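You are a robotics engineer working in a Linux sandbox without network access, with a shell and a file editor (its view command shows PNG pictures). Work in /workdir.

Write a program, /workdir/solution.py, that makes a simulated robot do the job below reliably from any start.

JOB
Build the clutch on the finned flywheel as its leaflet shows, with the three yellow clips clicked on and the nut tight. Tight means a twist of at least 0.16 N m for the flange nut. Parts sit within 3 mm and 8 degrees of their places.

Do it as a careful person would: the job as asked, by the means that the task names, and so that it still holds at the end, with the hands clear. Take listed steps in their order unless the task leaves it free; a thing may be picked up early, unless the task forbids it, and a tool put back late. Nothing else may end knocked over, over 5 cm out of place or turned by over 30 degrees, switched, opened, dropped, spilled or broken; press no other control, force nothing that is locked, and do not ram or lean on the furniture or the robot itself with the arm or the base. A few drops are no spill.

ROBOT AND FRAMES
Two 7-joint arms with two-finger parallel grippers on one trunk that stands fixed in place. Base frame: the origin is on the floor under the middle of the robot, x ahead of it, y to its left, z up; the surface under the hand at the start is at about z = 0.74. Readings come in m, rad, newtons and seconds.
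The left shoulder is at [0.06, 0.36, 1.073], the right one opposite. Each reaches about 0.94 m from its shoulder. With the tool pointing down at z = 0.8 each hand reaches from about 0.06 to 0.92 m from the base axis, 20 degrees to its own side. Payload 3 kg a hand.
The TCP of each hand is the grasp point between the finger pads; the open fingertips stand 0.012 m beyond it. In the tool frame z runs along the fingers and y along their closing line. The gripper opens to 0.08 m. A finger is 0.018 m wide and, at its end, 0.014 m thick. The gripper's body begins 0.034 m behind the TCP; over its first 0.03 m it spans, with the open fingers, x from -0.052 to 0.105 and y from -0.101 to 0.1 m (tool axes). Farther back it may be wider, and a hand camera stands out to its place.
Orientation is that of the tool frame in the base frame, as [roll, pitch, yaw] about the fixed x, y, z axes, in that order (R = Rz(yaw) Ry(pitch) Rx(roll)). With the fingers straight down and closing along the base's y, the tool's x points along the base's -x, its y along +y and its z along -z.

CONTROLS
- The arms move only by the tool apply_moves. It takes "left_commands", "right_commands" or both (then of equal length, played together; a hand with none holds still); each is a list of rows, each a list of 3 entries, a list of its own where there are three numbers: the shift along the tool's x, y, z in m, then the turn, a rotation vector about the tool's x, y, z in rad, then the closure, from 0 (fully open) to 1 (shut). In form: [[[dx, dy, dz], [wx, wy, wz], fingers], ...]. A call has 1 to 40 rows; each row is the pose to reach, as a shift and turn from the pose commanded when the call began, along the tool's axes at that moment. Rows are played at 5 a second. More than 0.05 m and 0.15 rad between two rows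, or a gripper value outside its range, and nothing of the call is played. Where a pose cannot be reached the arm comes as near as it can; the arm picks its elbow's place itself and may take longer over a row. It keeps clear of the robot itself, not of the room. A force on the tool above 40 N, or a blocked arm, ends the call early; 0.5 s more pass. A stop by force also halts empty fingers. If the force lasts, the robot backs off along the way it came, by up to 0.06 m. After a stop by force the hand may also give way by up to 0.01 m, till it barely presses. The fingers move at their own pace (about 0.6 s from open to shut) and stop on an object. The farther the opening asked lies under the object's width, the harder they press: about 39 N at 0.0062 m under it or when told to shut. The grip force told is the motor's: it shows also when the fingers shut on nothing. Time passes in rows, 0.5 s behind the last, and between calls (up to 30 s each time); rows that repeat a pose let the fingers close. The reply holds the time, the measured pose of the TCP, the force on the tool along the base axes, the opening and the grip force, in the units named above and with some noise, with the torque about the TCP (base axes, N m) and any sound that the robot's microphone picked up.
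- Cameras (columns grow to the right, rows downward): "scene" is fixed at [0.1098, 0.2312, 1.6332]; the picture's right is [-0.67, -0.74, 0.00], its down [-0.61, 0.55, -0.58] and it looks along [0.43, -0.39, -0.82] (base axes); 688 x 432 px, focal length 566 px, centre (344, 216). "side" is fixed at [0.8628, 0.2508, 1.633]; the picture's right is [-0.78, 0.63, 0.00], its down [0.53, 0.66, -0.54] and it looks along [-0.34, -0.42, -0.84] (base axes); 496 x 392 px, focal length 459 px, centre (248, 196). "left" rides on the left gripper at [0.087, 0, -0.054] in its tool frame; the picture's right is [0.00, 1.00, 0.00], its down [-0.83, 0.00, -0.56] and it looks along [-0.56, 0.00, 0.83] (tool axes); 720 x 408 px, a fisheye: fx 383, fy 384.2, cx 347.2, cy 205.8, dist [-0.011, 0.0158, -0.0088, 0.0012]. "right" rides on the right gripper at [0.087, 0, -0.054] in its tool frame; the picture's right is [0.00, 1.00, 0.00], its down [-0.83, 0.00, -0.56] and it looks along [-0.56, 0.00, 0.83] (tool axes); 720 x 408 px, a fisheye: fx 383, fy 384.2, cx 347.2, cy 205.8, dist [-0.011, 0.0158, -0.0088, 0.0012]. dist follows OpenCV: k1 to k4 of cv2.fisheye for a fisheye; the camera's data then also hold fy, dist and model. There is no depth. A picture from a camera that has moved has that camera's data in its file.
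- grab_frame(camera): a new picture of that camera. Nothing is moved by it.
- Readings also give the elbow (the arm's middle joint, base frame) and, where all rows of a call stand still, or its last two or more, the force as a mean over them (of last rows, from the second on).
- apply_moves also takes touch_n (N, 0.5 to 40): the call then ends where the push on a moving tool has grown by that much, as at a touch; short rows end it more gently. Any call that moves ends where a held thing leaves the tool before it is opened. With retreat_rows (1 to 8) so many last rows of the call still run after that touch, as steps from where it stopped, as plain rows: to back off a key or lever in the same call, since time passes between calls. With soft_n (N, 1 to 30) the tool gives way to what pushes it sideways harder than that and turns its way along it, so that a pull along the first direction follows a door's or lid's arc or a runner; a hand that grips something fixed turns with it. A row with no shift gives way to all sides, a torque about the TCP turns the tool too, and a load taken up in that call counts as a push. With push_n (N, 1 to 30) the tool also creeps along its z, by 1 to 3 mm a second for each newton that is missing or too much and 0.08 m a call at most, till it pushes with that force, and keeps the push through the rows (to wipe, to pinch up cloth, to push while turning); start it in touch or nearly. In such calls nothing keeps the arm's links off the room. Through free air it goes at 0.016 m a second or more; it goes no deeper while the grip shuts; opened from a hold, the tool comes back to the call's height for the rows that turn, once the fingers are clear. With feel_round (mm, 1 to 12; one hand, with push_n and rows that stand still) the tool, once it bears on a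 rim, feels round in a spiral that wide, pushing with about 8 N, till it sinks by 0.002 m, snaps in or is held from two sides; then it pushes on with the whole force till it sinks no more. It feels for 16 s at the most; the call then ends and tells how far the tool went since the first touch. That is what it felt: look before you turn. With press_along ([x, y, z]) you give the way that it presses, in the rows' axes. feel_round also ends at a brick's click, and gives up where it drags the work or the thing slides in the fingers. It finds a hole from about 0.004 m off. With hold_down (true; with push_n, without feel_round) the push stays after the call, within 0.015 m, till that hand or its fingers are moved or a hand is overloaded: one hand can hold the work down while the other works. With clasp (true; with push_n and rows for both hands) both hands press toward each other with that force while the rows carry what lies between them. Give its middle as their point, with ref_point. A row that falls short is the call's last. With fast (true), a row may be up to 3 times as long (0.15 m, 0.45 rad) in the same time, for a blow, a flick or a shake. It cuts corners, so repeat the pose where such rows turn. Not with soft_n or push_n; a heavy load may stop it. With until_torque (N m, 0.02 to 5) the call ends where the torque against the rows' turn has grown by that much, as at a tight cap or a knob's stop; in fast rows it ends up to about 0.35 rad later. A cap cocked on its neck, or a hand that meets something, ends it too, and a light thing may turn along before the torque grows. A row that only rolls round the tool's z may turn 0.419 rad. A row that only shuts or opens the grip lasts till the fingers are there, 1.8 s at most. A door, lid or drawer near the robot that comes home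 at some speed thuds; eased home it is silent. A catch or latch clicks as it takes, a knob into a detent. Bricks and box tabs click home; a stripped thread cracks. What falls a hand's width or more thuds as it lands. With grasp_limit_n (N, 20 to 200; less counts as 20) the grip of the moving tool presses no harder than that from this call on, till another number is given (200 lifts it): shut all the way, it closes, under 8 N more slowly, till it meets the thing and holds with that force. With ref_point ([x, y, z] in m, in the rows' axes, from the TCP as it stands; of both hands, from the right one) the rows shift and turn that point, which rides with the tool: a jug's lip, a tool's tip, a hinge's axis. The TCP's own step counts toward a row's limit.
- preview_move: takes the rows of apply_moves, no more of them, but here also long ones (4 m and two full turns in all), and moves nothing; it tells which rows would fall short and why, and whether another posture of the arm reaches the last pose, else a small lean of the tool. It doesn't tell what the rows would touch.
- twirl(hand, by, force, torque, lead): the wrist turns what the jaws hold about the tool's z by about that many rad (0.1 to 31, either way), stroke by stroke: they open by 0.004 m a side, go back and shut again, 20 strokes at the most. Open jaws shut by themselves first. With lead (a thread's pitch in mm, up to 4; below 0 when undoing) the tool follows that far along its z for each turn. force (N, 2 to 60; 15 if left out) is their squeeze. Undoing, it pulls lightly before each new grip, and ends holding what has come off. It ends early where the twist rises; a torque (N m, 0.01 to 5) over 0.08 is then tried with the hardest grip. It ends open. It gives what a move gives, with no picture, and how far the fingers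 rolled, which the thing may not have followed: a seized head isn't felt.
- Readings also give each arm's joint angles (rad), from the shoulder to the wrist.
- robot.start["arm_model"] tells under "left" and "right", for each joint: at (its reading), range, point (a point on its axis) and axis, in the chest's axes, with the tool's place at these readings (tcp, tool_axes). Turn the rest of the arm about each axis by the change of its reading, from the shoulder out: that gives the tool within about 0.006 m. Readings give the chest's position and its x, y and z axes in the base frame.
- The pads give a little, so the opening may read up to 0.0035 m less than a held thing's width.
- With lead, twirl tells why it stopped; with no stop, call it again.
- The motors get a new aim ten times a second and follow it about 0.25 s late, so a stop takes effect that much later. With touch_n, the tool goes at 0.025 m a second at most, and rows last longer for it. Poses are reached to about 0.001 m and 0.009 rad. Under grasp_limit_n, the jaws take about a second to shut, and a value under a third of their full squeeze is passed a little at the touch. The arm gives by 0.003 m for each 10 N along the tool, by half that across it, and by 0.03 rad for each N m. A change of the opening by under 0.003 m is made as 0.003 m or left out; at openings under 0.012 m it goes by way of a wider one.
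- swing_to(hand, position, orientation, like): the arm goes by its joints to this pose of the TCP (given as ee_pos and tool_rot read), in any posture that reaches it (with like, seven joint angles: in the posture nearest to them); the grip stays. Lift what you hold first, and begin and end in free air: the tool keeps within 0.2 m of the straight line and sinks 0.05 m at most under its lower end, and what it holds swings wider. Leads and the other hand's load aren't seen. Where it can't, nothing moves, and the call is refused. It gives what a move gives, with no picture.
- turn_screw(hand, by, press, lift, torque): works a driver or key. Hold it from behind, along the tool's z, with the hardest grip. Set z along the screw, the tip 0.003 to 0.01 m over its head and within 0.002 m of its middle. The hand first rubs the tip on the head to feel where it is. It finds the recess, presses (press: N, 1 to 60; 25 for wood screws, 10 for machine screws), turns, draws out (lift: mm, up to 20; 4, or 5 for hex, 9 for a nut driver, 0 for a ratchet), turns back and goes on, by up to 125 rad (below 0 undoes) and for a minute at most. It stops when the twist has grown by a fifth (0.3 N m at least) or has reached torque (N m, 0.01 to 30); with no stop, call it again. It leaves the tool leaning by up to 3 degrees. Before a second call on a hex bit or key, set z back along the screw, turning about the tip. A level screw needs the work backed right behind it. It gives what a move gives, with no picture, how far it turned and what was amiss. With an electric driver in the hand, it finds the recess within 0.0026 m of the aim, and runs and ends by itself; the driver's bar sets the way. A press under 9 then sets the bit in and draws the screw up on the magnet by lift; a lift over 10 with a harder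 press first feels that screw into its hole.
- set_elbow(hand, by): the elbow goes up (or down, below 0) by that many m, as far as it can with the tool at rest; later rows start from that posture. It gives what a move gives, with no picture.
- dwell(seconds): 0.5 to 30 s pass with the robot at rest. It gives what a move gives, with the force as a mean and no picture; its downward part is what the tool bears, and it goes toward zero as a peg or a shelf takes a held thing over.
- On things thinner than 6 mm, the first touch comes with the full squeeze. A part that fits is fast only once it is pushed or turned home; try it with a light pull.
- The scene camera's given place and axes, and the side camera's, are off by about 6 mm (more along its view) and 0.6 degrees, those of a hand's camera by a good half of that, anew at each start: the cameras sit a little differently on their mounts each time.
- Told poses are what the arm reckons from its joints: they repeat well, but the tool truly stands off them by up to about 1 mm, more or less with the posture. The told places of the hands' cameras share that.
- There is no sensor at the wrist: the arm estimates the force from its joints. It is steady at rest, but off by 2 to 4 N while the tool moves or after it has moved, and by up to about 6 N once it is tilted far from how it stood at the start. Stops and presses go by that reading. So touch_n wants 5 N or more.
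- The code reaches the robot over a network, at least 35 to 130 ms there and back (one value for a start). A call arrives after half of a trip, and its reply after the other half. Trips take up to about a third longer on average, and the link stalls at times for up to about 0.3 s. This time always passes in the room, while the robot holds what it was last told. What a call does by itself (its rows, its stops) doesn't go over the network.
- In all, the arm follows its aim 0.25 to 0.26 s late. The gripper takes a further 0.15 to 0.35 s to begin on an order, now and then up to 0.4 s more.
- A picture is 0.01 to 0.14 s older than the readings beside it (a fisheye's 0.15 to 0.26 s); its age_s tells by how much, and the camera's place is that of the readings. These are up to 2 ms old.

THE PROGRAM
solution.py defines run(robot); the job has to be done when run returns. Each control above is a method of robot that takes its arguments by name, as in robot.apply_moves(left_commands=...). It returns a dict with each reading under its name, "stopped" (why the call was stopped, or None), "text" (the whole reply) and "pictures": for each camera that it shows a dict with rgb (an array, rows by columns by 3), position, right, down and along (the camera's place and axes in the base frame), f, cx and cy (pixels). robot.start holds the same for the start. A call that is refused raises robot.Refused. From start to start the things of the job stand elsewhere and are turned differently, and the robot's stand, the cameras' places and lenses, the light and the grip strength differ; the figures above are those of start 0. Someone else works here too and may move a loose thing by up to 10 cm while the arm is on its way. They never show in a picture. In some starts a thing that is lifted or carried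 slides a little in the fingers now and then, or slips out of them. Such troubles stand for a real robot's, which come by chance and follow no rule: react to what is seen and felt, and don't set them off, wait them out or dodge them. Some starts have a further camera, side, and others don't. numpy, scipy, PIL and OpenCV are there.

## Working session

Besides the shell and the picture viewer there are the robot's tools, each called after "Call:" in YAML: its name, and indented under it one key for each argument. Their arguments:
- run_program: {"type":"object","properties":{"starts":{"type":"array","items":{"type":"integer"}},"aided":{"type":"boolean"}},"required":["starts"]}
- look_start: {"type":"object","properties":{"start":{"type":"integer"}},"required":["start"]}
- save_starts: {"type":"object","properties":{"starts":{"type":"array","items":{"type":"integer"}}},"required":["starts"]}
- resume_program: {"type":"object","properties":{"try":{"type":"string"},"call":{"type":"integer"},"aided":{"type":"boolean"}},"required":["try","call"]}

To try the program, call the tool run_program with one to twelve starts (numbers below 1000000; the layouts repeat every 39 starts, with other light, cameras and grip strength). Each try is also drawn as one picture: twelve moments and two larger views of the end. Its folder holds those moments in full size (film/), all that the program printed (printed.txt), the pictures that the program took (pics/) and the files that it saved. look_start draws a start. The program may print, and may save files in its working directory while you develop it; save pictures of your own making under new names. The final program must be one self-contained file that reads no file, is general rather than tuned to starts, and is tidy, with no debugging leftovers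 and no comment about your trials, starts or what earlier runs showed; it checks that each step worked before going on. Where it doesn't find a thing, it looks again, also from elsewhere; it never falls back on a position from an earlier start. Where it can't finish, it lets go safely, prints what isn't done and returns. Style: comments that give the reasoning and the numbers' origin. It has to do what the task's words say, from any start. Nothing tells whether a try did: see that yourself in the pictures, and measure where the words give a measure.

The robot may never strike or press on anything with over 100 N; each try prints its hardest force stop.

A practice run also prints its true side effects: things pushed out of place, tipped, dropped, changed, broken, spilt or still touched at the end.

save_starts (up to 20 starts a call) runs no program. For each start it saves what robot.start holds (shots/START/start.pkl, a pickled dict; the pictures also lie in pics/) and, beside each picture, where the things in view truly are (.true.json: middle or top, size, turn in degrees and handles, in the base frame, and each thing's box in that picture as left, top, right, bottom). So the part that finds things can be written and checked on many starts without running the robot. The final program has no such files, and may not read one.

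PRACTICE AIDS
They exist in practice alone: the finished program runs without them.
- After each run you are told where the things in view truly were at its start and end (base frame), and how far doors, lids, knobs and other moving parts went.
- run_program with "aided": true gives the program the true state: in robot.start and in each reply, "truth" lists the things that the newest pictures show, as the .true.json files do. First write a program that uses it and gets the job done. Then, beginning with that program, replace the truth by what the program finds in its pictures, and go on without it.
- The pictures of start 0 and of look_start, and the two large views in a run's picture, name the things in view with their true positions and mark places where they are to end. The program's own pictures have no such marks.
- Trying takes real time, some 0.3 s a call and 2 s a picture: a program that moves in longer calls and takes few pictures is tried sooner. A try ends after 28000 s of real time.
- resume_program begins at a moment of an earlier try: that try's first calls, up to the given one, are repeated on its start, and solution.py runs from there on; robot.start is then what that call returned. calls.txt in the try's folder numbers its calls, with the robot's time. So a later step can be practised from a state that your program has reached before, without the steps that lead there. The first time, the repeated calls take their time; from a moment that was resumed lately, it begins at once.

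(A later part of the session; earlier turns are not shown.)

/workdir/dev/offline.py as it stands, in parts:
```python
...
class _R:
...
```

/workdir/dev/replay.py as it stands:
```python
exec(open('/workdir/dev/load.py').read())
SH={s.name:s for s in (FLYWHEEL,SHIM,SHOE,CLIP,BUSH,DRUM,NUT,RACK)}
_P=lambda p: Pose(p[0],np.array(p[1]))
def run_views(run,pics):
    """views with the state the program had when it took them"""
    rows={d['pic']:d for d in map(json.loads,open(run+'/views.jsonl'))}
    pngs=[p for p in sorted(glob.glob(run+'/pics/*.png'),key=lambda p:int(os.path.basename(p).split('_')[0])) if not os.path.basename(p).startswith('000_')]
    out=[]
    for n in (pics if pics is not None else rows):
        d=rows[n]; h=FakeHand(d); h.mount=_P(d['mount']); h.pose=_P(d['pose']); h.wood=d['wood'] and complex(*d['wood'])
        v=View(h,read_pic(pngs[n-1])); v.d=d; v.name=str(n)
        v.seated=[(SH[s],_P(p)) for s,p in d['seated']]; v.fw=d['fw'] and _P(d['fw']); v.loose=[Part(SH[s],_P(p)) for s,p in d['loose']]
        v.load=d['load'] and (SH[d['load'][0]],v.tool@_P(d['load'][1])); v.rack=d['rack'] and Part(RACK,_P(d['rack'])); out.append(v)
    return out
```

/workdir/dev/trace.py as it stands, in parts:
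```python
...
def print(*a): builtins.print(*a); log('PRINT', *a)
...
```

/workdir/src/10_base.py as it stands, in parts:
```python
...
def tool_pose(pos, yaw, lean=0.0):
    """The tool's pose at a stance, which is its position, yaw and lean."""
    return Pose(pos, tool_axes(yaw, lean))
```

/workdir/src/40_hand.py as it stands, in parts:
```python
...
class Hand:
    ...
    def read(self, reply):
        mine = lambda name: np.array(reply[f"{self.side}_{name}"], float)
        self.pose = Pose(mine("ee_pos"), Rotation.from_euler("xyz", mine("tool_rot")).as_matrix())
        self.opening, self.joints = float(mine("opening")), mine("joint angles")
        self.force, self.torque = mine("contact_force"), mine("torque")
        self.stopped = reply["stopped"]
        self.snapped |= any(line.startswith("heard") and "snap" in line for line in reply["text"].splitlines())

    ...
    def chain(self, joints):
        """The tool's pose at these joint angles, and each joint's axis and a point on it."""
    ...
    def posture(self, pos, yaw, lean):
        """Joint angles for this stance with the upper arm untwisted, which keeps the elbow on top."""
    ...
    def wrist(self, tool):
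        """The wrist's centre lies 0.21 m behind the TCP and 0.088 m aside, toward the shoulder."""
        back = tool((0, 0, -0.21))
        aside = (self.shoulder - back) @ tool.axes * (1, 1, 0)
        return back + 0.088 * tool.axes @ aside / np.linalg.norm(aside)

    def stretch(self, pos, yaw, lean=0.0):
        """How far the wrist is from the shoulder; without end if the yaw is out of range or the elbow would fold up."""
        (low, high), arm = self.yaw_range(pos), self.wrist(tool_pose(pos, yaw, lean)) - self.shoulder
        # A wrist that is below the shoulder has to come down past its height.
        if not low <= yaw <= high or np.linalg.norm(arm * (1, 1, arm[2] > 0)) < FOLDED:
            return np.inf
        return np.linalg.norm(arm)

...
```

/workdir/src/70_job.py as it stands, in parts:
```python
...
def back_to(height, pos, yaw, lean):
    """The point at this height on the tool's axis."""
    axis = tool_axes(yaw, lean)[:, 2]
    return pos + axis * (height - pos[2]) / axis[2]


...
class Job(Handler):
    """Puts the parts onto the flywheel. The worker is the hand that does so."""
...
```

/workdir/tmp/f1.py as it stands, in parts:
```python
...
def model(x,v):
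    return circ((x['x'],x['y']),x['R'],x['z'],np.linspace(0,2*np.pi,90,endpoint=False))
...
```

```bash
cd /workdir && n=$(grep -n "PRINT Setback 1" runs/050_start135/log.txt | cut -d: -f1); sed -n "$((n-40)),$((n+22))p" runs/050_start135/log.txt | cut -c1-330
```

```text
 240   304    measure_flywheel -> [563.4 -81.1   0. ] y113.5 t0.00 m0.89
 240   304   line_up -> goal [ 564.9 -108.1   39. ] off [-0.2  0.  23.3]
 241   307    . r [ 564.9 -108.3   41.5] o50.5 F [2.8, -0.5, -0.5] Tz 0.24 e-277 {'touch_n': 13} 
 241   307   lower -> 0.0
 242   308   . r [ 564.9 -108.3   41.6] o58.5 F [2.6, -0.6, 0.0] Tz 0.25 e-277  
 243   310   . r [ 564.7 -108.   100.9] o58.5 F [-0.5, -0.7, -2.4] Tz 0.02 e-289  
 243   310   make_sure shoe
 243   310    route -> (1, True)
 244   311    . r [564.8 -65.9 110.1] o58.5 F [0.6, -0.1, -2.1] Tz 0.08 e-253 swing 
 246   312     look -> pic 59 yaw 1.49 lean -0.00
 246   312     measure_flywheel -> [563.3 -81.3   0.2] y113.1 t0.00 m0.90
 246   312    find_on_seat -> shoe [-0.1  0.1  0.8] y0.8 t0.02 m0.92 
 246   312  mount ======== shoe
 246   312   fetch shoe
 246   312    examine shoe [878.7 104.6   0. ] y-174.2 t0.00 left yaw -3.61 lean -0.70 feel 0
 246   312     route -> (1, True)
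 247   315     . r [ 379.6 -359.7  310.2] o58.5 F [2.1, -0.2, -2.1] Tz 0.05 e-361 swing 
 247   315     route -> (1, True)
 248   320     . l [802.  114.2 100. ] o80.0 F [0.1, 0.2, 0.2] Tz 0.01 e302 swing 
 250   321     look -> pic 60 yaw -3.61 lean -0.70
 250   321     locate -> True shoe [876.5 106.2  -0. ] y-173.9 t0.00 m0.99 
 250   321    take shoe [876.5 106.2  -0. ] y-173.9 t0.00 left yaw -3.61 lean -0.60 feel 0
 251   324     . l [801.9 114.1 100.2] o33.8 F [0.1, 0.1, 0.4] Tz 0.02 e302  
 251   324     route -> (1, True)
 252   325     . l [812.6 109.4 100.3] o33.8 F [0.5, 0.5, -0.1] Tz -0.22 e271 swing 
 253   326     . l [843.7  92.7  50. ] o33.8 F [0.0, 0.3, 0.6] Tz -0.01 e277  
 255   327     look -> pic 61 yaw -3.61 lean -0.60
 256   328     . l [849.7  89.8  42. ] o33.8 F [0.3, 1.5, -0.8] Tz -0.12 e277  
 257   330     . l [862.7  83.9  18.2] o33.8 F [1.6, 0.4, 0.1] Tz -0.11 e273 {'touch_n': 8} 
 258   332     . l [862.5  83.8  18.3] o21.5 F [1.3, 0.6, 0.1] Tz -0.14 e273  
 260   333     look -> pic 62 yaw -3.62 lean -0.60
 260   333       refit shoe [-0.3  1.1 -0.2] m0.79
 261   334     . l [853.   88.6  32.8] o21.5 F [0.2, 0.7, -0.3] Tz -0.34 e277  
 261   334    put_down shoe
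 262   340      . l [ 453.6 -125.    29.1] o21.3 F [-0.7, -0.1, -0.9] Tz -0.14 e41  
 262   340     carry -> True
 263   342     . l [ 453.8 -125.1   18.5] o21.3 F [-1.5, -0.4, 1.2] Tz -0.15 e41 {'touch_n': 6} 
 264   343     . l [ 453.8 -125.1   18.5] o34.4 F [-1.6, -0.1, 0.3] Tz -0.17 e41  
 265   345     . l [ 453.3 -173.6   88.6] o34.4 F [-0.3, -2.3, 0.9] Tz -0.27 e47  ['left hand out of reach, approached as far as the arm can: row 5 (row 5: the arm would meet the other arm; shor']
 266   346     . l [ 453.3 -173.4   88.4] o34.4 F [-0.3, -2.2, 0.9] Tz -0.27 e47  ['left hand out of reach, approached as far as the arm can: row 1 (row 1: the arm would meet the other arm; shor']
 266   346  PRINT Setback 1: the left hand did not get where it was sent.
 267   346  . l [ 453.3 -173.5   88.4] o34.4 F [-0.4, -2.3, 0.9] Tz -0.27 e47  ['left hand out of reach, approached as far as the arm can: row 1 (row 1: the arm would meet the other arm; shor']
 267   346  prepare 
 267   346   survey {}
 268   348    . l [ 453.3 -173.5   88.4] o79.8 F [-0.3, -2.3, 0.9] Tz -0.27 e47  
 269   349    . l [ 453.3 -173.5   88.4] o79.8 F [-0.3, -2.2, 1.0] Tz -0.27 e47  ['left hand out of reach, approached as far as the arm can: row 1 (row 1: the arm would meet the other arm; shor']
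 270   350    . l [ 453.3 -173.5   88.4] o79.8 F [-0.4, -2.3, 1.0] Tz -0.28 e47  ['left hand out of reach, approached as far as the arm can: row 1 (row 1: the arm would meet the other arm; shor']
 270   350  PRINT Setback 2: the left hand did not get where it was sent.
 271   351  . l [ 453.3 -173.5   88.4] o79.8 F [-0.3, -2.3, 0.9] Tz -0.27 e47  ['left hand out of reach, approached as far as the arm can: row 1 (row 1: the arm would meet the other arm; shor']
 271   351  prepare 
 271   351   survey {}
 272   352    . l [ 453.3 -173.5   88.4] o79.8 F [-0.4, -2.3, 0.9] Tz -0.27 e47  
 273   353    . l [ 453.3 -173.5   88.4] o79.8 F [-0.3, -2.3, 0.9] Tz -0.27 e47  ['left hand out of reach, approached as far as the arm can: row 1 (row 1: the arm would meet the other arm; shor']
 274   353    . l [ 453.3 -173.5   88.4] o79.8 F [-0.2, -2.3, 0.9] Tz -0.26 e47  ['left hand out of reach, approached as far as the arm can: row 1 (row 1: the arm would meet the other arm; shor']
 274   353  PRINT Setback 3: the left hand did not get where it was sent.
 275   354  . l [ 453.3 -173.5   88.4] o79.8 F [-0.3, -2.3, 0.9] Tz -0.27 e47  ['left hand out of reach, approached as far as the arm can: row 1 (row 1: the arm would meet the other arm; shor']
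 275   354  prepare 
 275   354   survey {}
 276   355    . l [ 453.3 -173.5   88.4] o79.8 F [-0.3, -2.2, 0.9] Tz -0.26 e47  
 277   356    . l [ 453.3 -173.5   88.4] o79.8 F [-0.3, -2.3, 0.9] Tz -0.27 e47  ['left hand out of reach, approached as far as the arm can: row 1 (row 1: the arm would meet the other arm; shor']
 278   357    . l [ 453.3 -173.5   88.4] o79.8 F [-0.3, -2.3, 1.0] Tz -0.27 e47  ['left hand out of reach, approached as far as the arm can: row 1 (row 1: the arm would meet the other arm; shor']
 278   357  PRINT Setback 4: the left hand did not get where it was sent.
 279   358  . l [ 453.3 -173.5   88.4] o79.8 F [-0.3, -2.2, 0.9] Tz -0.28 e47  ['left hand out of reach, approached as far as the arm can: row 1 (row 1: the arm would meet the other arm; shor']
```

```bash
cd /workdir && sed -n "40,140p" runs/050_start133/log.txt | cut -c1-260 | grep -v "route\|look ->" ; grep -n "^101\b\|^ *101 " runs/050_start133/calls.txt | cut -c1-400; sed -n 283,300p src/70_job.py
```

```text
  35    37    . r [509.9 -89.6 249.4] o80.1 F [3.0, 0.5, -1.2] Tz -0.06 e-313 swing 
  38    40    . r [369.3 -89.8 249.8] o80.1 F [1.0, 1.6, -2.4] Tz -0.07 e-364 swing 
  40    41    map_out -> None
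  40    41   survey -> fw [ 623.9 -105.4    0. ] y48.0 t0.00; drum [ 873. -415.]; bush [ 735. -261.]; shoe [601.  31.]; shoe [628. 129.]; shoe [ 633. -208.]; nut [ 663. -365.]; clip [ 686. -302.]; clip [ 769. -176.]; clip [841. -95.]; shim [695.  89.]; shim [6
  41    56    . r [677.6  80.9 130.2] o80.1 F [-1.4, -0.9, 0.9] Tz 0.1 e-190 swing 
  44    58    . r [715.   22.4 130. ] o80.1 F [-1.2, -0.7, -0.1] Tz -0.15 e-213 swing 
  46    59    find_rest -> [696.7   9.1   6. ] y0.0 t0.00 m0.98 
  46    59    find_rest -> [697.8  54.2   6. ] y0.0 t0.00 m0.92 
  46    59    find_rest -> [695.7  86.6  15. ] y0.0 t0.00 m0.92 
  46    59   look_at_shims -> [695.6  40.4   0. ] y90.1 t0.00
  46    59   find_fallen spots [[695.0, 282.0], [787.0, 328.0], [695.0, 354.0], [688.0, 413.0], [918.0, 345.0]]
  47    64   . r [715.4  21.8 130.1] o80.1 F [-0.9, 0.5, -2.8] Tz -0.12 e-213  
  48    66   . r [636.7 -98.4 140.3] o80.1 F [2.4, 1.6, -0.1] Tz -0.11 e-269 swing 
  50    67   locate_by_drum -> None
  50    67   locate -> True flywheel [ 624.6 -105.4    0. ] y47.5 t0.00 m0.80 
  51    70   . r [ 633.9 -116.8  100.6] o80.1 F [-2.5, 0.9, -2.4] Tz -0.24 e-266 swing 
  54    76   . r [619.8 -91.6 100.3] o80.1 F [-1.4, 1.4, -1.4] Tz 0.07 e-260 swing 
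  57    80   . r [ 609.6 -108.1  100.5] o80.1 F [-2.1, 1.1, -2.1] Tz 0.05 e-270 swing 
  59    81  prepare -> right fw [ 624.3 -105.4    0.5] y48.1 t0.00 m0.80 mount [ 3.2 -2.1 -0.8]
  59    81  mount ======== shim
  59    81   examine shim [696.7   9.1   6. ] y0.0 t0.00 right yaw 1.57 lean 0.00 feel 1
  60    84    . r [696.6   9.7 101.3] o80.1 F [-0.4, 1.9, -1.4] Tz -0.07 e-213 swing 
  62    86    locate -> True shim [696.3   9.3   6. ] y0.0 t0.00 m1.00 
  62    86   take shim [696.3   9.3   6. ] y0.0 t0.00 right yaw 1.57 lean 0.00 feel 1
  63    88    . r [696.6   9.6 101.4] o21.6 F [-0.4, 2.0, -1.2] Tz -0.07 e-214  
  64    89    . r [696.6   9.7  47.3] o21.6 F [-1.2, 0.8, -0.8] Tz -0.02 e-207  
  67    91    . r [696.2  10.7  40.4] o21.6 F [-0.4, 0.9, -0.6] Tz 0.1 e-207  
  68    92    . r [696.   10.6  20.8] o21.6 F [-0.5, 4.9, 0.8] Tz 0.1 e-204 {'touch_n': 8} 
  69    94    . r [696.9  11.   19.1] o21.6 F [-0.4, 3.0, 1.1] Tz 0.06 e-205 {'touch_n': 5} ['stopped in row 8 (right hand): the force on the tool changed by as much as was asked; the commanded pose now l']
  70    96    . r [697.   11.   19.1] o14.7 F [-0.3, 3.0, 0.8] Tz 0.05 e-204  
  72    97      refit shim [0.6 0.1 0. ] m0.50
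  73    99    . r [696.3  10.8  34.1] o14.7 F [-1.4, -0.4, -3.4] Tz -0.11 e-207  
  74   100    . r [696.5  10.7  38.3] o14.7 F [-1.6, 1.1, -2.8] Tz -0.24 e-206  
  75   104    . r [557.9 -91.3  57.3] o14.7 F [-0.8, 0.0, -1.4] Tz -0.06 e-204  
  75   104   carry -> True
  77   105     refit shim [ 0.1 -0.2  0.1] m0.95
  77   105   load shim [ 2.  -0.1 13.2] shift [ 0.1 -0.2  0.1] tilt 0.01 m0.95 
  77   105   measure_flywheel -> [ 623.8 -105.     0.6] y48.5 t0.00 m0.97
  78   106   . r [558.3 -90.8  61. ] o14.7 F [0.2, -0.2, -2.7] Tz -0.13 e-204  
  79   107   . r [ 600.6 -100.9   60.8] o14.7 F [-2.7, 0.2, -1.4] Tz 0.04 e-205  
  79   107   line_up 
  81   108      refit shim [ 0.  -0.2  0. ] m0.89
  81   108    load shim [ 1.9 -0.1 13.1] shift [-0.1  0.  -0.1] tilt 0.01 m0.89 
  81   108    measure_flywheel -> [ 624.2 -105.2    0.8] y48.5 t0.00 m0.93
  82   109    . r [ 601.2 -100.6   57.4] o14.7 F [-0.8, 2.6, -1.8] Tz 0.06 e-204  
  84   110      refit shim [ 0.  -0.1  0. ] m0.95
  84   110    load shim [ 1.9  0.  13.1] shift [0.  0.1 0. ] tilt 0.01 m0.95 
  84   110    measure_flywheel -> [ 624.1 -105.3    0.7] y48.6 t0.00 m0.96
  84   110   line_up -> goal [ 601.1 -100.7   33.8] off [ 0.1  0.2 23.8]
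  85   112    . r [ 601.5 -100.8   45.7] o14.7 F [0.9, 0.1, -0.7] Tz -0.02 e-201 {'touch_n': 6} 
  85   112   lower -> 0.2
  86   114   . r [ 601.6 -100.7   45.6] o22.9 F [1.0, -0.1, -0.8] Tz -0.02 e-201  
  87   115   . r [ 601.3 -101.1  100.6] o22.9 F [-0.1, 0.0, -0.9] Tz -0.03 e-216  
  87   115   make_sure shim
  88   117    . r [ 638.5 -107.9  110.5] o22.9 F [-2.0, 0.0, -2.2] Tz -0.08 e-266 swing 
  90   118     measure_flywheel -> [ 623.8 -105.2    0.3] y49.5 t0.00 m0.76
  90   118    find_on_seat -> shim [ 0.3  0.2 -0.2] y-0.0 t0.00 m0.96 
  90   118  mount ======== shim
  90   118   examine shim [697.8  54.2   6. ] y0.0 t0.00 right yaw 1.57 lean 0.00 feel 1
  91   121    . r [697.5  56.4 100.4] o22.9 F [-0.8, 1.2, -1.4] Tz 0.02 e-194 swing 
  93   122    locate -> True shim [697.7  54.1   6. ] y0.0 t0.00 m0.94 
  93   122   take shim [697.7  54.1   6. ] y0.0 t0.00 right yaw 1.57 lean 0.00 feel 1
  94   123    . r [697.7  56.2 100.6] o22.9 F [-0.7, 0.6, -1.5] Tz 0.02 e-194  
  95   125    . r [697.5  55.6  48.4] o22.9 F [0.0, 1.4, -1.7] Tz -0.05 e-190  
  98   127    . r [697.5  57.1  39.9] o22.9 F [1.0, 0.2, -0.6] Tz -0.02 e-190  
  99   128    . r [697.1  56.7  21.4] o22.9 F [-1.0, 2.1, -0.5] Tz 0.12 e-188 {'touch_n': 8} 
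 100   131    . r [697.4  56.7  19. ] o22.9 F [-1.5, 2.2, 0.5] Tz 0.15 e-188 {'touch_n': 5} ['stopped in row 9 (right hand): the force on the tool changed by as much as was asked; the commanded pose now l']
 101   132    . r [698.1  56.8  20.6] o0.0 F [-0.3, 1.4, -0.1] Tz 0.05 e-188  ['stopped in row 1 (right hand): the force on the tool passed its limit at 225 N (the readings are from after th']
 102   133    . r [698.1  56.8  20.5] o0.0 F [-1.6, 0.9, 1.5] Tz 0.04 e-188  
 102   133  PRINT Setback 1: the jaws closed to 0.0 mm on the shim.
 103   135  . r [698.2  57.   20.5] o7.9 F [-1.7, 1.4, 1.1] Tz 0.08 e-188  
 104   136  . r [698.   56.1  99.7] o7.9 F [1.3, 0.5, -4.3] Tz 0.0 e-195  
 104   136  prepare 
 104   136   survey {}
101:101 131.8 s apply_moves
        view = hand.look()
        part.pose = fit([view], shape, part.pose, on_table(shape))
        if match([view], shape, part.pose) < 0.4:
            raise Trouble(f"the {shape.name} is not where it was")
        pos, yaw, lean = grip.stance(part)
        self.go(hand, back_to(low - 0.008, pos, yaw, lean), yaw, lean)
        # A touch counts from 5 N, above the estimate's own error of 4 N; where none is expected, from 8 N.
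        if hold.feel:
            self.go(hand, back_to(pos[2] + 3 * MM, pos, yaw, lean), pace=0.004, touch_n=8)
            if hand.move(pos - 4 * MM * UP, pace=0.0006, touch_n=5):
                raise Trouble(f"the fingertips did not touch down beside the {shape.name}")
        else:
            self.go(hand, pos, pace=0.004, touch_n=8)
        hand.set_jaws(0.0)
        # The pads give by up to 3.5 mm. On a fallen part they may miss its flange, which is 8 mm wider than the rest.
        if not max(hold.width - (10 if part.fallen else 4) * MM, hold.width / 2) < hand.opening < hold.width + 3 * MM:
            raise Trouble(f"the jaws closed to {hand.opening / MM:.1f} mm on the {shape.name}")
        held = hand.pose.inverse() @ part.pose
```

```bash
cd /workdir && for r in 113:3 113:4 113:5 138:2; do s=${r%:*}; k=${r#*:}; echo "=== $s setback $k"; n=$(grep -n "PRINT Setback $k" runs/050_start$s/log.txt | cut -d: -f1); sed -n "$((n-9)),$((n+1))p" runs/050_start$s/log.txt | cut -c1-260; done
```

```text
=== 113 setback 3
 525   645     carry -> True
 526   646     . r [ 514.6 -127.8   16.2] o12.3 F [-0.3, -2.3, 0.2] Tz -0.05 e-144 {'touch_n': 6} 
 527   648     . r [ 514.6 -127.9   16.1] o23.4 F [-0.2, -2.1, 0.4] Tz -0.04 e-144  
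 528   650     . r [589.8 -84.4 100.2] o23.4 F [-0.5, -1.4, -1.0] Tz -0.07 e-166  
 528   650  mount ======== clip
 528   650   examine clip [ 510.  -130.    -0.4] y0.0 t0.00 right yaw 0.52 lean 0.00 feel 0
 528   650    route -> (3, False)
 529   651    . r [620.5 -65.5 136. ] o23.4 F [-0.9, -0.7, -0.3] Tz 0.03 e-203  ['right hand out of reach, approached as far as the arm can: row 3 (row 3: the arm is stretched; short by 0.007 ']
 530   652    . r [620.1 -67.3 136.2] o23.4 F [-1.0, -0.1, -0.9] Tz 0.11 e-201  ['right hand out of reach, approached as far as the arm can: row 1 (row 1: the arm is stretched; short by 0.006 ']
 530   652  PRINT Setback 3: the right hand did not get where it was sent.
 530   652  prepare 
=== 113 setback 4
 587   719    examine clip [ 512.3 -125.9    6. ] y-52.9 t1.56 right yaw 3.78 lean -0.80 feel 0
 587   719    take clip [ 512.3 -125.9    6. ] y-52.9 t1.56 right yaw 3.78 lean -0.80 feel 0
 588   723     . r [ 507.8 -129.5  109.5] o24.1 F [1.3, -1.1, -0.4] Tz -0.05 e-285  
 588   723     route -> (3, False)
 589   724     . r [ 507.4 -129.4  139.9] o24.1 F [-0.2, -1.5, -1.7] Tz 0.01 e-295  
 589   724     route -> (3, False)
 590   725     . r [ 507.4 -129.9  179.6] o24.1 F [-0.2, -1.1, -0.8] Tz 0.05 e-308  
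 590   725     route -> (1, False)
 591   730     . r [ 441.9 -151.5   59.3] o24.1 F [-0.7, 0.2, -1.2] Tz -0.15 e-475 swing ['the right forearm leant on something, up to 69 N', 'stopped (right hand): the arm was blocked (forearm on something outside); the commanded pose is now the measur']
 591   730  PRINT Setback 4: the right hand did not get where it was sent.
 592   731  . r [ 438.1 -150.8   99.7] o24.1 F [0.7, -0.8, -1.1] Tz -0.07 e-430  
=== 113 setback 5
 682   853     carry -> True
 683   855     . r [ 513.7 -127.4   16.1] o12.6 F [-0.8, -1.6, 1.1] Tz 0.03 e-298 {'touch_n': 6} 
 684   856     . r [ 514.  -126.5   16.1] o23.4 F [-1.4, -0.5, 0.2] Tz 0.1 e-296  
 685   858     . r [588.4 -83.2 100. ] o23.4 F [-2.1, -0.5, -0.5] Tz 0.06 e-257  
 685   858  mount ======== clip
 685   858   examine clip [ 510.  -130.    -0.4] y0.0 t0.00 right yaw -0.26 lean 0.00 feel 0
 685   858    route -> (3, False)
 686   860    . r [619.9 -65.9 137.3] o23.4 F [-0.5, -0.6, -0.6] Tz 0.11 e-207  ['right hand out of reach, approached as far as the arm can: row 3 (row 3: the arm is stretched; short by 0.006 ']
 687   860    . r [619.4 -65.9 136.8] o23.4 F [-0.3, -0.5, -0.3] Tz 0.12 e-207  ['right hand out of reach, approached as far as the arm can: row 1 (row 1: the arm is stretched; short by 0.006 ']
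 687   860  PRINT Setback 5: the right hand did not get where it was sent.
 687   860  prepare 
=== 138 setback 2
 470   613   fetch nut
 470   613    examine nut [ 895.2 -375.2    0. ] y37.0 t0.00 right yaw 3.26 lean -0.80 feel 0
 471   615     . r [ 744.7 -158.7  114.4] o40.7 F [-0.4, -0.8, -0.4] Tz -0.25 e-278  
 471   615     route -> (1, False)
 472   616     . r [ 744.6 -159.   153.8] o40.7 F [0.3, -0.9, -1.3] Tz -0.12 e-283  
 472   616     route -> (1, False)
 473   618     . r [ 744.7 -158.8  195.3] o40.7 F [0.5, -0.8, -0.3] Tz -0.24 e-286  
 473   618     route -> (1, False)
 474   624     . r [ 802.5 -383.   112.5] o40.7 F [1.9, 1.2, 1.2] Tz -0.22 e-428 swing ['the right forearm leant on something, up to 27 N', 'stopped (right hand): the arm was blocked (forearm on something outside); the commanded pose is now the measur']
 474   624  PRINT Setback 2: the right hand did not get where it was sent.
 474   624  prepare 
```

```bash
cd /workdir && cat dev/offline.py | head -60; cat tmp/q2.py; ls shots | wc -l; ls shots/0; echo; grep -h "look_at_shims ->" runs/04[5-8]*/log.txt runs/050*/log.txt | awk '{$1="";$2=""; print}' | sort | uniq | head -60
```

```text
exec(open('/workdir/dev/replay.py').read())
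class _R:
    Refused=RuntimeError
    def __init__(s): s.start=pickle.load(open('/workdir/shots/0/start.pkl','rb'))
def job_at(run,pic):
    v=run_views('runs/'+run,[pic])[0]; d=v.d; job=Job(_R()); b=job.bench
    b.level=d['level']; b.seated=v.seated; b.flywheel=Part(assembly(b.seated),v.fw); b.loose=v.loose; b.rack=v.rack
    z=np.load('runs/%s/map.npz'%run); b.fixtures,b.bare=z['fixtures'],z['bare']; job.worker=job.hands[d['side']=='right']
    return job,v
def pic_at(run,call):
    return min(d['pic'] for d in map(json.loads,open('runs/%s/views.jsonl'%run)) if d['call']>=call)
exec(open('/workdir/dev/offline.py').read())
B={**pickle.load(open('tmp/benches0.pkl','rb')),**pickle.load(open('tmp/benches1.pkl','rb'))}
def bench_of(s):
    job=Job(_R()); b=job.bench; d=B[s]; b.fixtures,b.bare=d['fixtures'],d['bare']; b.flywheel=Part(assembly([]),Pose(*d['fw'])); b.loose=[Part(SH[n],Pose(p,a)) for n,p,a in d['loose']]
    return job,b
if __name__=='__main__':
  for s in sorted(B):
    job,b=bench_of(s); f=b.fixtures; m=(abs(f[:,1]+0.1)<0.02)&(f[:,0]>0.7); front=f[m,0].min()
    out=[]
    for p in b.loose:
        if p.shape is SHIM or (p.middle[0]<0.78 and p.middle[1]>-0.45 and p.middle[0]>0.42): continue
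        g=grips(b,p,job.hands,LEANS)
        if not g: out.append('%s %s NONE'%(p.shape.name,(p.middle[:2]*1000).round()))
        else:
            c,gr=g[0]; st=gr.stance(p)
            if c>2.5: out.append('%s %s c%.1f n%d lean %.2f st%d rm%d'%(p.shape.name,(p.middle[:2]*1000).round(),c,len(g),st[2],1000*gr.hand.stretch(*st),1000*gr.hand.room(b.obstacles(p),tool_pose(*st),gr.hold.opening)))
    print(s,'front %.3f'%front,'maxx %.3f'%max(p.middle[0] for p in b.loose),out)
39
pics
start.pkl

  look_at_shims -> [593.8 40.5 -0.1] y90.4 t0.00
  look_at_shims -> [594.2 40.1 -0.1] y90.1 t0.00
  look_at_shims -> [594.3 39.9 -0.1] y90.1 t0.00
  look_at_shims -> [594.6 39.9 -0. ] y90.3 t0.00
  look_at_shims -> [594.7 39.7 -0.1] y90.0 t0.00
  look_at_shims -> [594.7 39.8 -0.1] y89.8 t0.00
  look_at_shims -> [594.7 40.7 -0.1] y90.0 t0.00
  look_at_shims -> [594.8 40.3 -0.1] y90.1 t0.00
  look_at_shims -> [594.8 40.5 -0.1] y90.0 t0.00
  look_at_shims -> [595. 39.4 -0.1] y89.7 t0.00
  look_at_shims -> [595. 39.8 -0. ] y89.9 t0.00
  look_at_shims -> [595.2 40.1 -0.1] y90.0 t0.00
  look_at_shims -> [595.3 39.9 -0.1] y90.0 t0.00
  look_at_shims -> [595.4 39.5 -0.1] y89.8 t0.00
  look_at_shims -> [595.4 40.1 -0.1] y90.0 t0.00
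  look_at_shims -> [595.4 40.3 -0. ] y89.8 t0.00
  look_at_shims -> [595.5 39.4 -0.1] y90.0 t0.00
  look_at_shims -> [595.7 38.9 -0. ] y90.0 t0.00
  look_at_shims -> [596. 39.1 -0.1] y90.0 t0.00
  look_at_shims -> [643.4 40.3 -0. ] y88.2 t0.00
  look_at_shims -> [645. 40.1 -0.1] y89.9 t0.00
  look_at_shims -> [645. 40.3 -0.1] y89.8 t0.00
  look_at_shims -> [645. 40.5 -0. ] y90.1 t0.00
  look_at_shims -> [645.3 41.3 -0.1] y90.0 t0.00
  look_at_shims -> [694.7 40.4 0. ] y88.7 t0.00
  look_at_shims -> [694.8 39.9 -0.1] y90.1 t0.00
  look_at_shims -> [694.9 -9.6 -0. ] y90.0 t0.00
  look_at_shims -> [695.2 39.7 -0.1] y90.0 t0.00
  look_at_shims -> [695.3 39.8 -0.1] y90.0 t0.00
  look_at_shims -> [695.5 40.1 -0. ] y90.1 t0.00
  look_at_shims -> [695.6 40.4 0. ] y90.1 t0.00
  look_at_shims -> [695.7 39.9 -0.1] y90.0 t0.00
  look_at_shims -> [744.3 -9.3 -0.1] y90.1 t0.00
  look_at_shims -> [744.5 -9. -0.1] y90.1 t0.00
  look_at_shims -> [744.6 -9.4 -0.1] y90.0 t0.00
  look_at_shims -> [745.1 -9.7 -0.1] y89.8 t0.00
```

```bash
cd /workdir && grep -c "" runs/0[45]*/log.txt | wc -l; grep -n "leant\|blocked\|passed its limit\|other arm\|out of reach" runs/04[4-9]*/log.txt runs/050*/log.txt | grep -v 050_start135 | cut -c1-250; n=$(grep -n "PRINT Setback 2" runs/050_start138/log.txt | cut -d: -f1); sed -n "$n,\$p" runs/050_start138/log.txt | grep -A32 "fetch nut" | cut -c1-200
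```

```text
57
runs/044_start106/log.txt:496: 336   410   . r [ 617.8 -101.3   46. ] o13.0 F [-0.1, -0.1, 1.0] Tz 0.18 e-229 {'push_n': 27} ['heard: snap', 'stopped in row 7 (right hand): the force on the tool passed its limit at 40 N (the readings are from after t
runs/045_start116/log.txt:988: 819  1102    . r [435.5 -42.5  76.6] o9.7 F [0.4, -0.9, 5.5] Tz -0.09 e-200  ['stopped in row 26 (right hand): the force on the tool passed its limit at 43 N (the readings are from after th']
runs/045_start121/log.txt:589: 408   503   . r [ 629.2 -157.1   48.4] o12.9 F [-1.9, 1.5, 1.2] Tz 0.11 e-337 {'push_n': 27} ['heard: snap', 'stopped in row 4 (right hand): the force on the tool passed its limit at 54 N (the readings are from after th
runs/048_start126/log.txt:1552:1164  1491     . r [269.9 218.7 118.9] o36.7 F [0.6, -0.7, -0.9] Tz 0.28 e-158  ['right hand out of reach, approached as far as the arm can: row 30 (row 30: the arm would meet the other arm; s']
runs/050_start113/log.txt:758: 529   651    . r [620.5 -65.5 136. ] o23.4 F [-0.9, -0.7, -0.3] Tz 0.03 e-203  ['right hand out of reach, approached as far as the arm can: row 3 (row 3: the arm is stretched; short by 0.007 ']
runs/050_start113/log.txt:759: 530   652    . r [620.1 -67.3 136.2] o23.4 F [-1.0, -0.1, -0.9] Tz 0.11 e-201  ['right hand out of reach, approached as far as the arm can: row 1 (row 1: the arm is stretched; short by 0.006 ']
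runs/050_start113/log.txt:844: 591   730     . r [ 441.9 -151.5   59.3] o24.1 F [-0.7, 0.2, -1.2] Tz -0.15 e-475 swing ['the right forearm leant on something, up to 69 N', 'stopped (right hand): the arm was blocked (forearm on something outside); the
runs/050_start113/log.txt:976: 686   860    . r [619.9 -65.9 137.3] o23.4 F [-0.5, -0.6, -0.6] Tz 0.11 e-207  ['right hand out of reach, approached as far as the arm can: row 3 (row 3: the arm is stretched; short by 0.006 ']
runs/050_start113/log.txt:977: 687   860    . r [619.4 -65.9 136.8] o23.4 F [-0.3, -0.5, -0.3] Tz 0.12 e-207  ['right hand out of reach, approached as far as the arm can: row 1 (row 1: the arm is stretched; short by 0.006 ']
runs/050_start113/log.txt:1106: 780   993    . r [621.3 -68.5 135.7] o23.4 F [-1.3, -0.8, 0.3] Tz 0.06 e-209  ['right hand out of reach, approached as far as the arm can: row 3 (row 3: the arm is stretched; short by 0.007 ']
runs/050_start113/log.txt:1107: 781   993    . r [621.6 -67.6 137.6] o23.4 F [-1.7, -0.7, -1.1] Tz 0.1 e-203  ['right hand out of reach, approached as far as the arm can: row 1 (row 1: the arm is stretched; short by 0.006 ']
runs/050_start133/log.txt:134: 101   132    . r [698.1  56.8  20.6] o0.0 F [-0.3, 1.4, -0.1] Tz 0.05 e-188  ['stopped in row 1 (right hand): the force on the tool passed its limit at 225 N (the readings are from after th']
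runs/050_start138/log.txt:695: 474   624     . r [ 802.5 -383.   112.5] o40.7 F [1.9, 1.2, 1.2] Tz -0.22 e-428 swing ['the right forearm leant on something, up to 27 N', 'stopped (right hand): the arm was blocked (forearm on something outside); the c
runs/050_start138/log.txt:700: 475   628    . r [ 380.  -360.   309.8] o40.7 F [1.1, -1.0, 0.8] Tz -0.06 e-359 swing ['the right forearm leant on something, up to 26 N']
 535   699   fetch nut
 535   699    examine nut [ 895.4 -375.2    0. ] y47.2 t0.00 right yaw 1.09 lean 0.30 feel 0
 535   699     route -> (1, True)
 536   703     . r [ 861.7 -389.7  114.1] o80.0 F [0.8, -0.4, 1.0] Tz -0.06 e-389 swing 
 538   704     look -> pic 130 yaw 1.09 lean 0.30
 538   704     locate -> True nut [ 895.8 -375.2    0.1] y42.5 t0.00 m0.98 
 538   704    take nut [ 895.8 -375.2    0.1] y42.5 t0.00 right yaw 1.00 lean 0.30 feel 0
 539   706     . r [ 861.7 -389.3  114.2] o80.0 F [0.7, -0.5, 0.9] Tz -0.06 e-389  
 540   708     . r [ 872.4 -369.9   48.6] o80.0 F [1.0, -1.2, 2.3] Tz 0.15 e-380  
 542   709     look -> pic 131 yaw 1.00 lean 0.30
 543   710     . r [ 873.  -366.6   41.7] o80.0 F [-0.3, -0.8, 1.5] Tz -0.08 e-376  
 544   712     . r [ 876.9 -362.1   18.2] o80.0 F [0.1, -1.4, 2.2] Tz 0.0 e-376 {'touch_n': 8} 
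 545   714     . r [ 876.9 -361.9   18.2] o18.4 F [0.1, -1.4, 2.3] Tz 0.0 e-376  
 547   715     look -> pic 132 yaw 0.99 lean 0.30
 547   715       refit nut [-1.   0.1  0.3] m0.91
 548   716     . r [ 874.4 -366.    33.5] o18.4 F [0.5, -1.0, 0.7] Tz -0.11 e-377  
 548   716    put_down nut
 548   716     carry -> False
 549   718     . r [ 860.  -389.1  120.7] o18.4 F [0.1, -0.2, 0.3] Tz -0.22 e-386  
 549   718     route -> (1, True)
 550   722     . r [ 568.3 -120.2  120.5] o18.4 F [2.9, -2.2, 0.2] Tz -0.14 e-286 swing 
 551   724     . r [ 593.8 -119.9   38.4] o18.4 F [0.9, -2.4, 2.1] Tz 0.03 e-255  
 552   726     . r [ 599.7 -119.8   18.2] o18.4 F [0.0, -0.9, 3.5] Tz 0.0 e-246 {'touch_n': 6} 
 553   728     . r [ 600.2 -119.9   17.3] o34.3 F [0.4, -1.0, 1.5] Tz 0.01 e-248  
 554   729     . r [ 569.8 -120.4  114.1] o34.3 F [1.1, -1.6, -0.2] Tz -0.13 e-282  
 554   729  mount ======== nut
 554   729   examine nut [ 600. -120.    0.] y-16.1 t0.00 right yaw 0.24 lean 0.00 feel 0
 554   729    route -> (1, True)
 555   731    . r [ 600.5 -119.8  114. ] o34.3 F [0.8, -2.2, 0.7] Tz -0.02 e-276 swing 
 557   732    look -> pic 133 yaw 0.24 lean 0.00
 557   732    locate -> True nut [ 599.1 -120.     0. ] y-29.2 t0.00 m0.97 
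 557   732   take nut [ 599.1 -120.     0. ] y-29.2 t0.00 right yaw 0.01 lean 0.00 feel 0
 558   734    . r [ 600.4 -119.7  114.1] o34.3 F [0.7, -2.1, 0.7] Tz -0.03 e-276  
```

```bash
cd /workdir && cat > tmp/a1.py <<'EOF'
exec(open('/workdir/dev/offline.py').read())
np.set_printoptions(suppress=True, precision=3, linewidth=200)
job=Job(_R()); L,R=job.hands
print(R.model['range'].T)
print(R.model['axis']); print(R.model['point'])
def show(h,pos,yaw,lean):
    pos=np.array(pos)/1000+[0,0,0.74]; q=h.posture(pos,yaw,lean); tool,ax,pts=h.chain(q)
    goal=tool_pose(pos,yaw,lean)
    print(h.side,(pos*1000).round(),yaw,lean,'q',q,'miss %.1f mm %.3f rad'%(1000*np.linalg.norm(tool.pos-pos),Rotation.from_matrix(goal.axes@tool.axes.T).magnitude()),'elbow',pts[3],'wrist',h.wrist(goal),pts[5],'stretch %.3f'%h.stretch(pos,yaw,lean))
for z in (15,60,100):
    p=back_to(0.74+z/1000,np.array([0.512,-0.126,0.755]),3.78,-0.8); show(R,(p-[0,0,.74])*1000,3.78,-0.8)
for z in (15,60,114):
    p=back_to(0.74+z/1000,np.array([0.889,-0.375,0.755]),3.26,-0.8); show(R,(p-[0,0,.74])*1000,3.26,-0.8)
show(R,[802,-400,112],3.26,-0.8)
show(L,[453.3,-173.6,88.6],1.57,-0.6); show(L,[453.3,-173.6,88.6],-1.57,-0.6)
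show(R,[380,-360,310],0,0)
show(R,[620,-65,136],0.52,-0.8)
show(R,[590,-84,100],0.52,-0.8)
EOF
python3 tmp/a1.py; grep -n "put_down\|yaw" runs/050_start135/log.txt | sed -n '/ 26[0-9] /p' | cut -c1-150; sed -n '1540,1556p' runs/048_start126/log.txt | cut -c1-200
```

```text
[[-2.862 -1.728 -2.862  0.105 -2.862 -0.576 -3.648]
 [ 2.862  1.728  2.862  3.037  2.862  3.124  2.077]]
[[ 0.     0.     1.   ]
 [-0.076  0.997  0.   ]
 [-0.217 -0.017  0.976]
 [-0.151  0.988 -0.017]
 [ 0.876  0.126 -0.465]
 [-0.142  0.99   0.   ]
 [ 0.     0.    -1.   ]]
[[ 0.06  -0.36   0.   ]
 [ 0.06  -0.36   0.   ]
 [-0.009 -0.365  0.308]
 [ 0.071 -0.353  0.326]
 [ 0.445 -0.297  0.221]
 [ 0.445 -0.297  0.221]
 [ 0.532 -0.285  0.114]]
right [ 512. -126.  755.] 3.78 -0.8 q [ 0.382  0.818 -0.     2.496 -0.223 -0.576 -3.195] miss 87.4 mm 0.391 rad elbow [ 0.326 -0.253  1.229] wrist [ 0.321 -0.207  0.849] [ 0.341 -0.247  0.836] stretch 0.376
right [ 475. -154.  800.] 3.78 -0.8 q [ 0.343  0.652 -0.     2.701 -0.25  -0.576 -3.214] miss 95.3 mm 0.427 rad elbow [ 0.302 -0.273  1.274] wrist [ 0.284 -0.234  0.894] [ 0.303 -0.273  0.881] stretch 0.313
right [ 442. -178.  840.] 3.78 -0.8 q [ 0.293  0.484  0.     2.874 -0.291 -0.576 -3.228] miss 95.9 mm 0.430 rad elbow [ 0.271 -0.296  1.314] wrist [ 0.251 -0.259  0.934] [ 0.269 -0.297  0.921] stretch inf
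right [ 889. -375.  755.] 3.26 -0.8 q [ 0.078  1.257  0.     1.078  1.329  0.03  -3.648] miss 0.1 mm 0.851 rad elbow [ 0.385 -0.335  1.092] wrist [ 0.678 -0.372  0.841] [ 0.719 -0.309  0.886] stretch 0.660
right [ 843. -380.  800.] 3.26 -0.8 q [ 0.075  1.01  -0.     1.34   1.799  0.032 -3.648] miss 0.1 mm 1.323 rad elbow [ 0.371 -0.337  1.171] wrist [ 0.632 -0.378  0.886] [ 0.701 -0.312  0.96 ] stretch 0.602
right [ 788. -387.  854.] 3.26 -0.8 q [ 0.056  0.752 -0.     1.615  2.068  0.051 -3.648] miss 0.1 mm 1.606 rad elbow [ 0.336 -0.344  1.247] wrist [ 0.577 -0.384  0.94 ] [ 0.663 -0.326  1.031] stretch 0.534
right [ 802. -400.  852.] 3.26 -0.8 q [ 0.041  0.787 -0.     1.577  1.934  0.059 -3.648] miss 0.1 mm 1.482 rad elbow [ 0.342 -0.348  1.238] wrist [ 0.592 -0.395  0.939] [ 0.67  -0.335  1.022] stretch 0.549
left [ 453. -174.  829.] 1.57 -0.6 q [ 0.955  0.615 -0.     1.929  1.321  0.344  1.307] miss 0.0 mm 0.000 rad elbow [0.204 0.156 1.283] wrist [ 0.384 -0.011  0.972] [ 0.368 -0.076  1.012] stretch inf
left [ 453. -174.  829.] -1.57 -0.6 q [ 1.027  1.016 -0.     1.091 -0.296  1.564 -0.46 ] miss 0.0 mm 0.000 rad elbow [0.222 0.093 1.169] wrist [ 0.404 -0.232  1.043] [ 0.414 -0.225  1.044] stretch 0.685
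right [ 380. -360. 1050.] 0 0 q [-0.    -0.718 -0.     2.779  0.     1.08  -0.001] miss 0.0 mm 0.000 rad elbow [-0.086 -0.36   1.365] wrist [ 0.292 -0.36   1.26 ] [ 0.292 -0.36   1.257] stretch 0.298
right [620. -65. 876.] 0.52 -0.8 q [ 0.493  1.269 -0.     0.527 -0.023  2.146 -0.032] miss 0.9 mm 0.000 rad elbow [ 0.347 -0.206  1.088] wrist [ 0.696 -0.018  1.085] [ 0.694 -0.02   1.083] stretch 0.722
right [590. -84. 840.] 0.52 -0.8 q [ 0.489  1.011  0.     1.091 -0.023  1.839 -0.028] miss 0.0 mm 0.000 rad elbow [ 0.335 -0.214  1.171] wrist [ 0.666 -0.036  1.049] [ 0.664 -0.039  1.047] stretch 0.687
301: 209   262     look -> pic 52 yaw 2.73 lean -0.60
305: 214   267     look -> pic 53 yaw 2.73 lean -0.60
308: 215   269    put_down shoe
373: 260   333     look -> pic 62 yaw -3.62 lean -0.60
376: 261   334    put_down shoe
1159  1477   route -> (1, True)
1160  1481   . r [739.2 -49.8 140.3] o79.9 F [0.1, 0.2, 0.6] Tz 0.14 e-240 swing 
1162  1482   look -> pic 295 yaw 0.51 lean 0.00
1162  1482   locate -> True drum [726.9 -57.3  22.4] y-14.9 t0.00 m0.92 
1162  1482   locate -> True flywheel [726.7 -57.4   0.4] y13.5 t0.00 m0.74 
1162  1482  prepare -> right fw [726.7 -57.4   0.4] y13.5 t0.00 m0.74 mount [-2.3  0.4 -0.1]
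1162  1482  mount ======== nut
1162  1482   fetch nut
1162  1482    examine nut [235.5 357.5  15.5] y-20.5 t1.32 right yaw 3.93 lean -0.80 feel 0
1162  1482    take nut [235.5 357.5  15.5] y-20.5 t1.32 right yaw 3.93 lean -0.80 feel 0
1163  1484     . r [739.1 -50.  140.4] o36.7 F [-0.1, 0.1, 0.6] Tz 0.14 e-240  
1163  1484     route -> (1, True)
1164  1491     . r [269.9 218.7 118.9] o36.7 F [0.6, -0.7, -0.9] Tz 0.28 e-158  ['right hand out of reach, approached as far as the arm can: row 30 (row 30: the arm would meet the other arm; s']
1164  1491  PRINT Setback 6: the right hand did not get where it was sent.
1164  1491  prepare 
1164  1491   survey {}
1164  1491    route -> (1, True)
```

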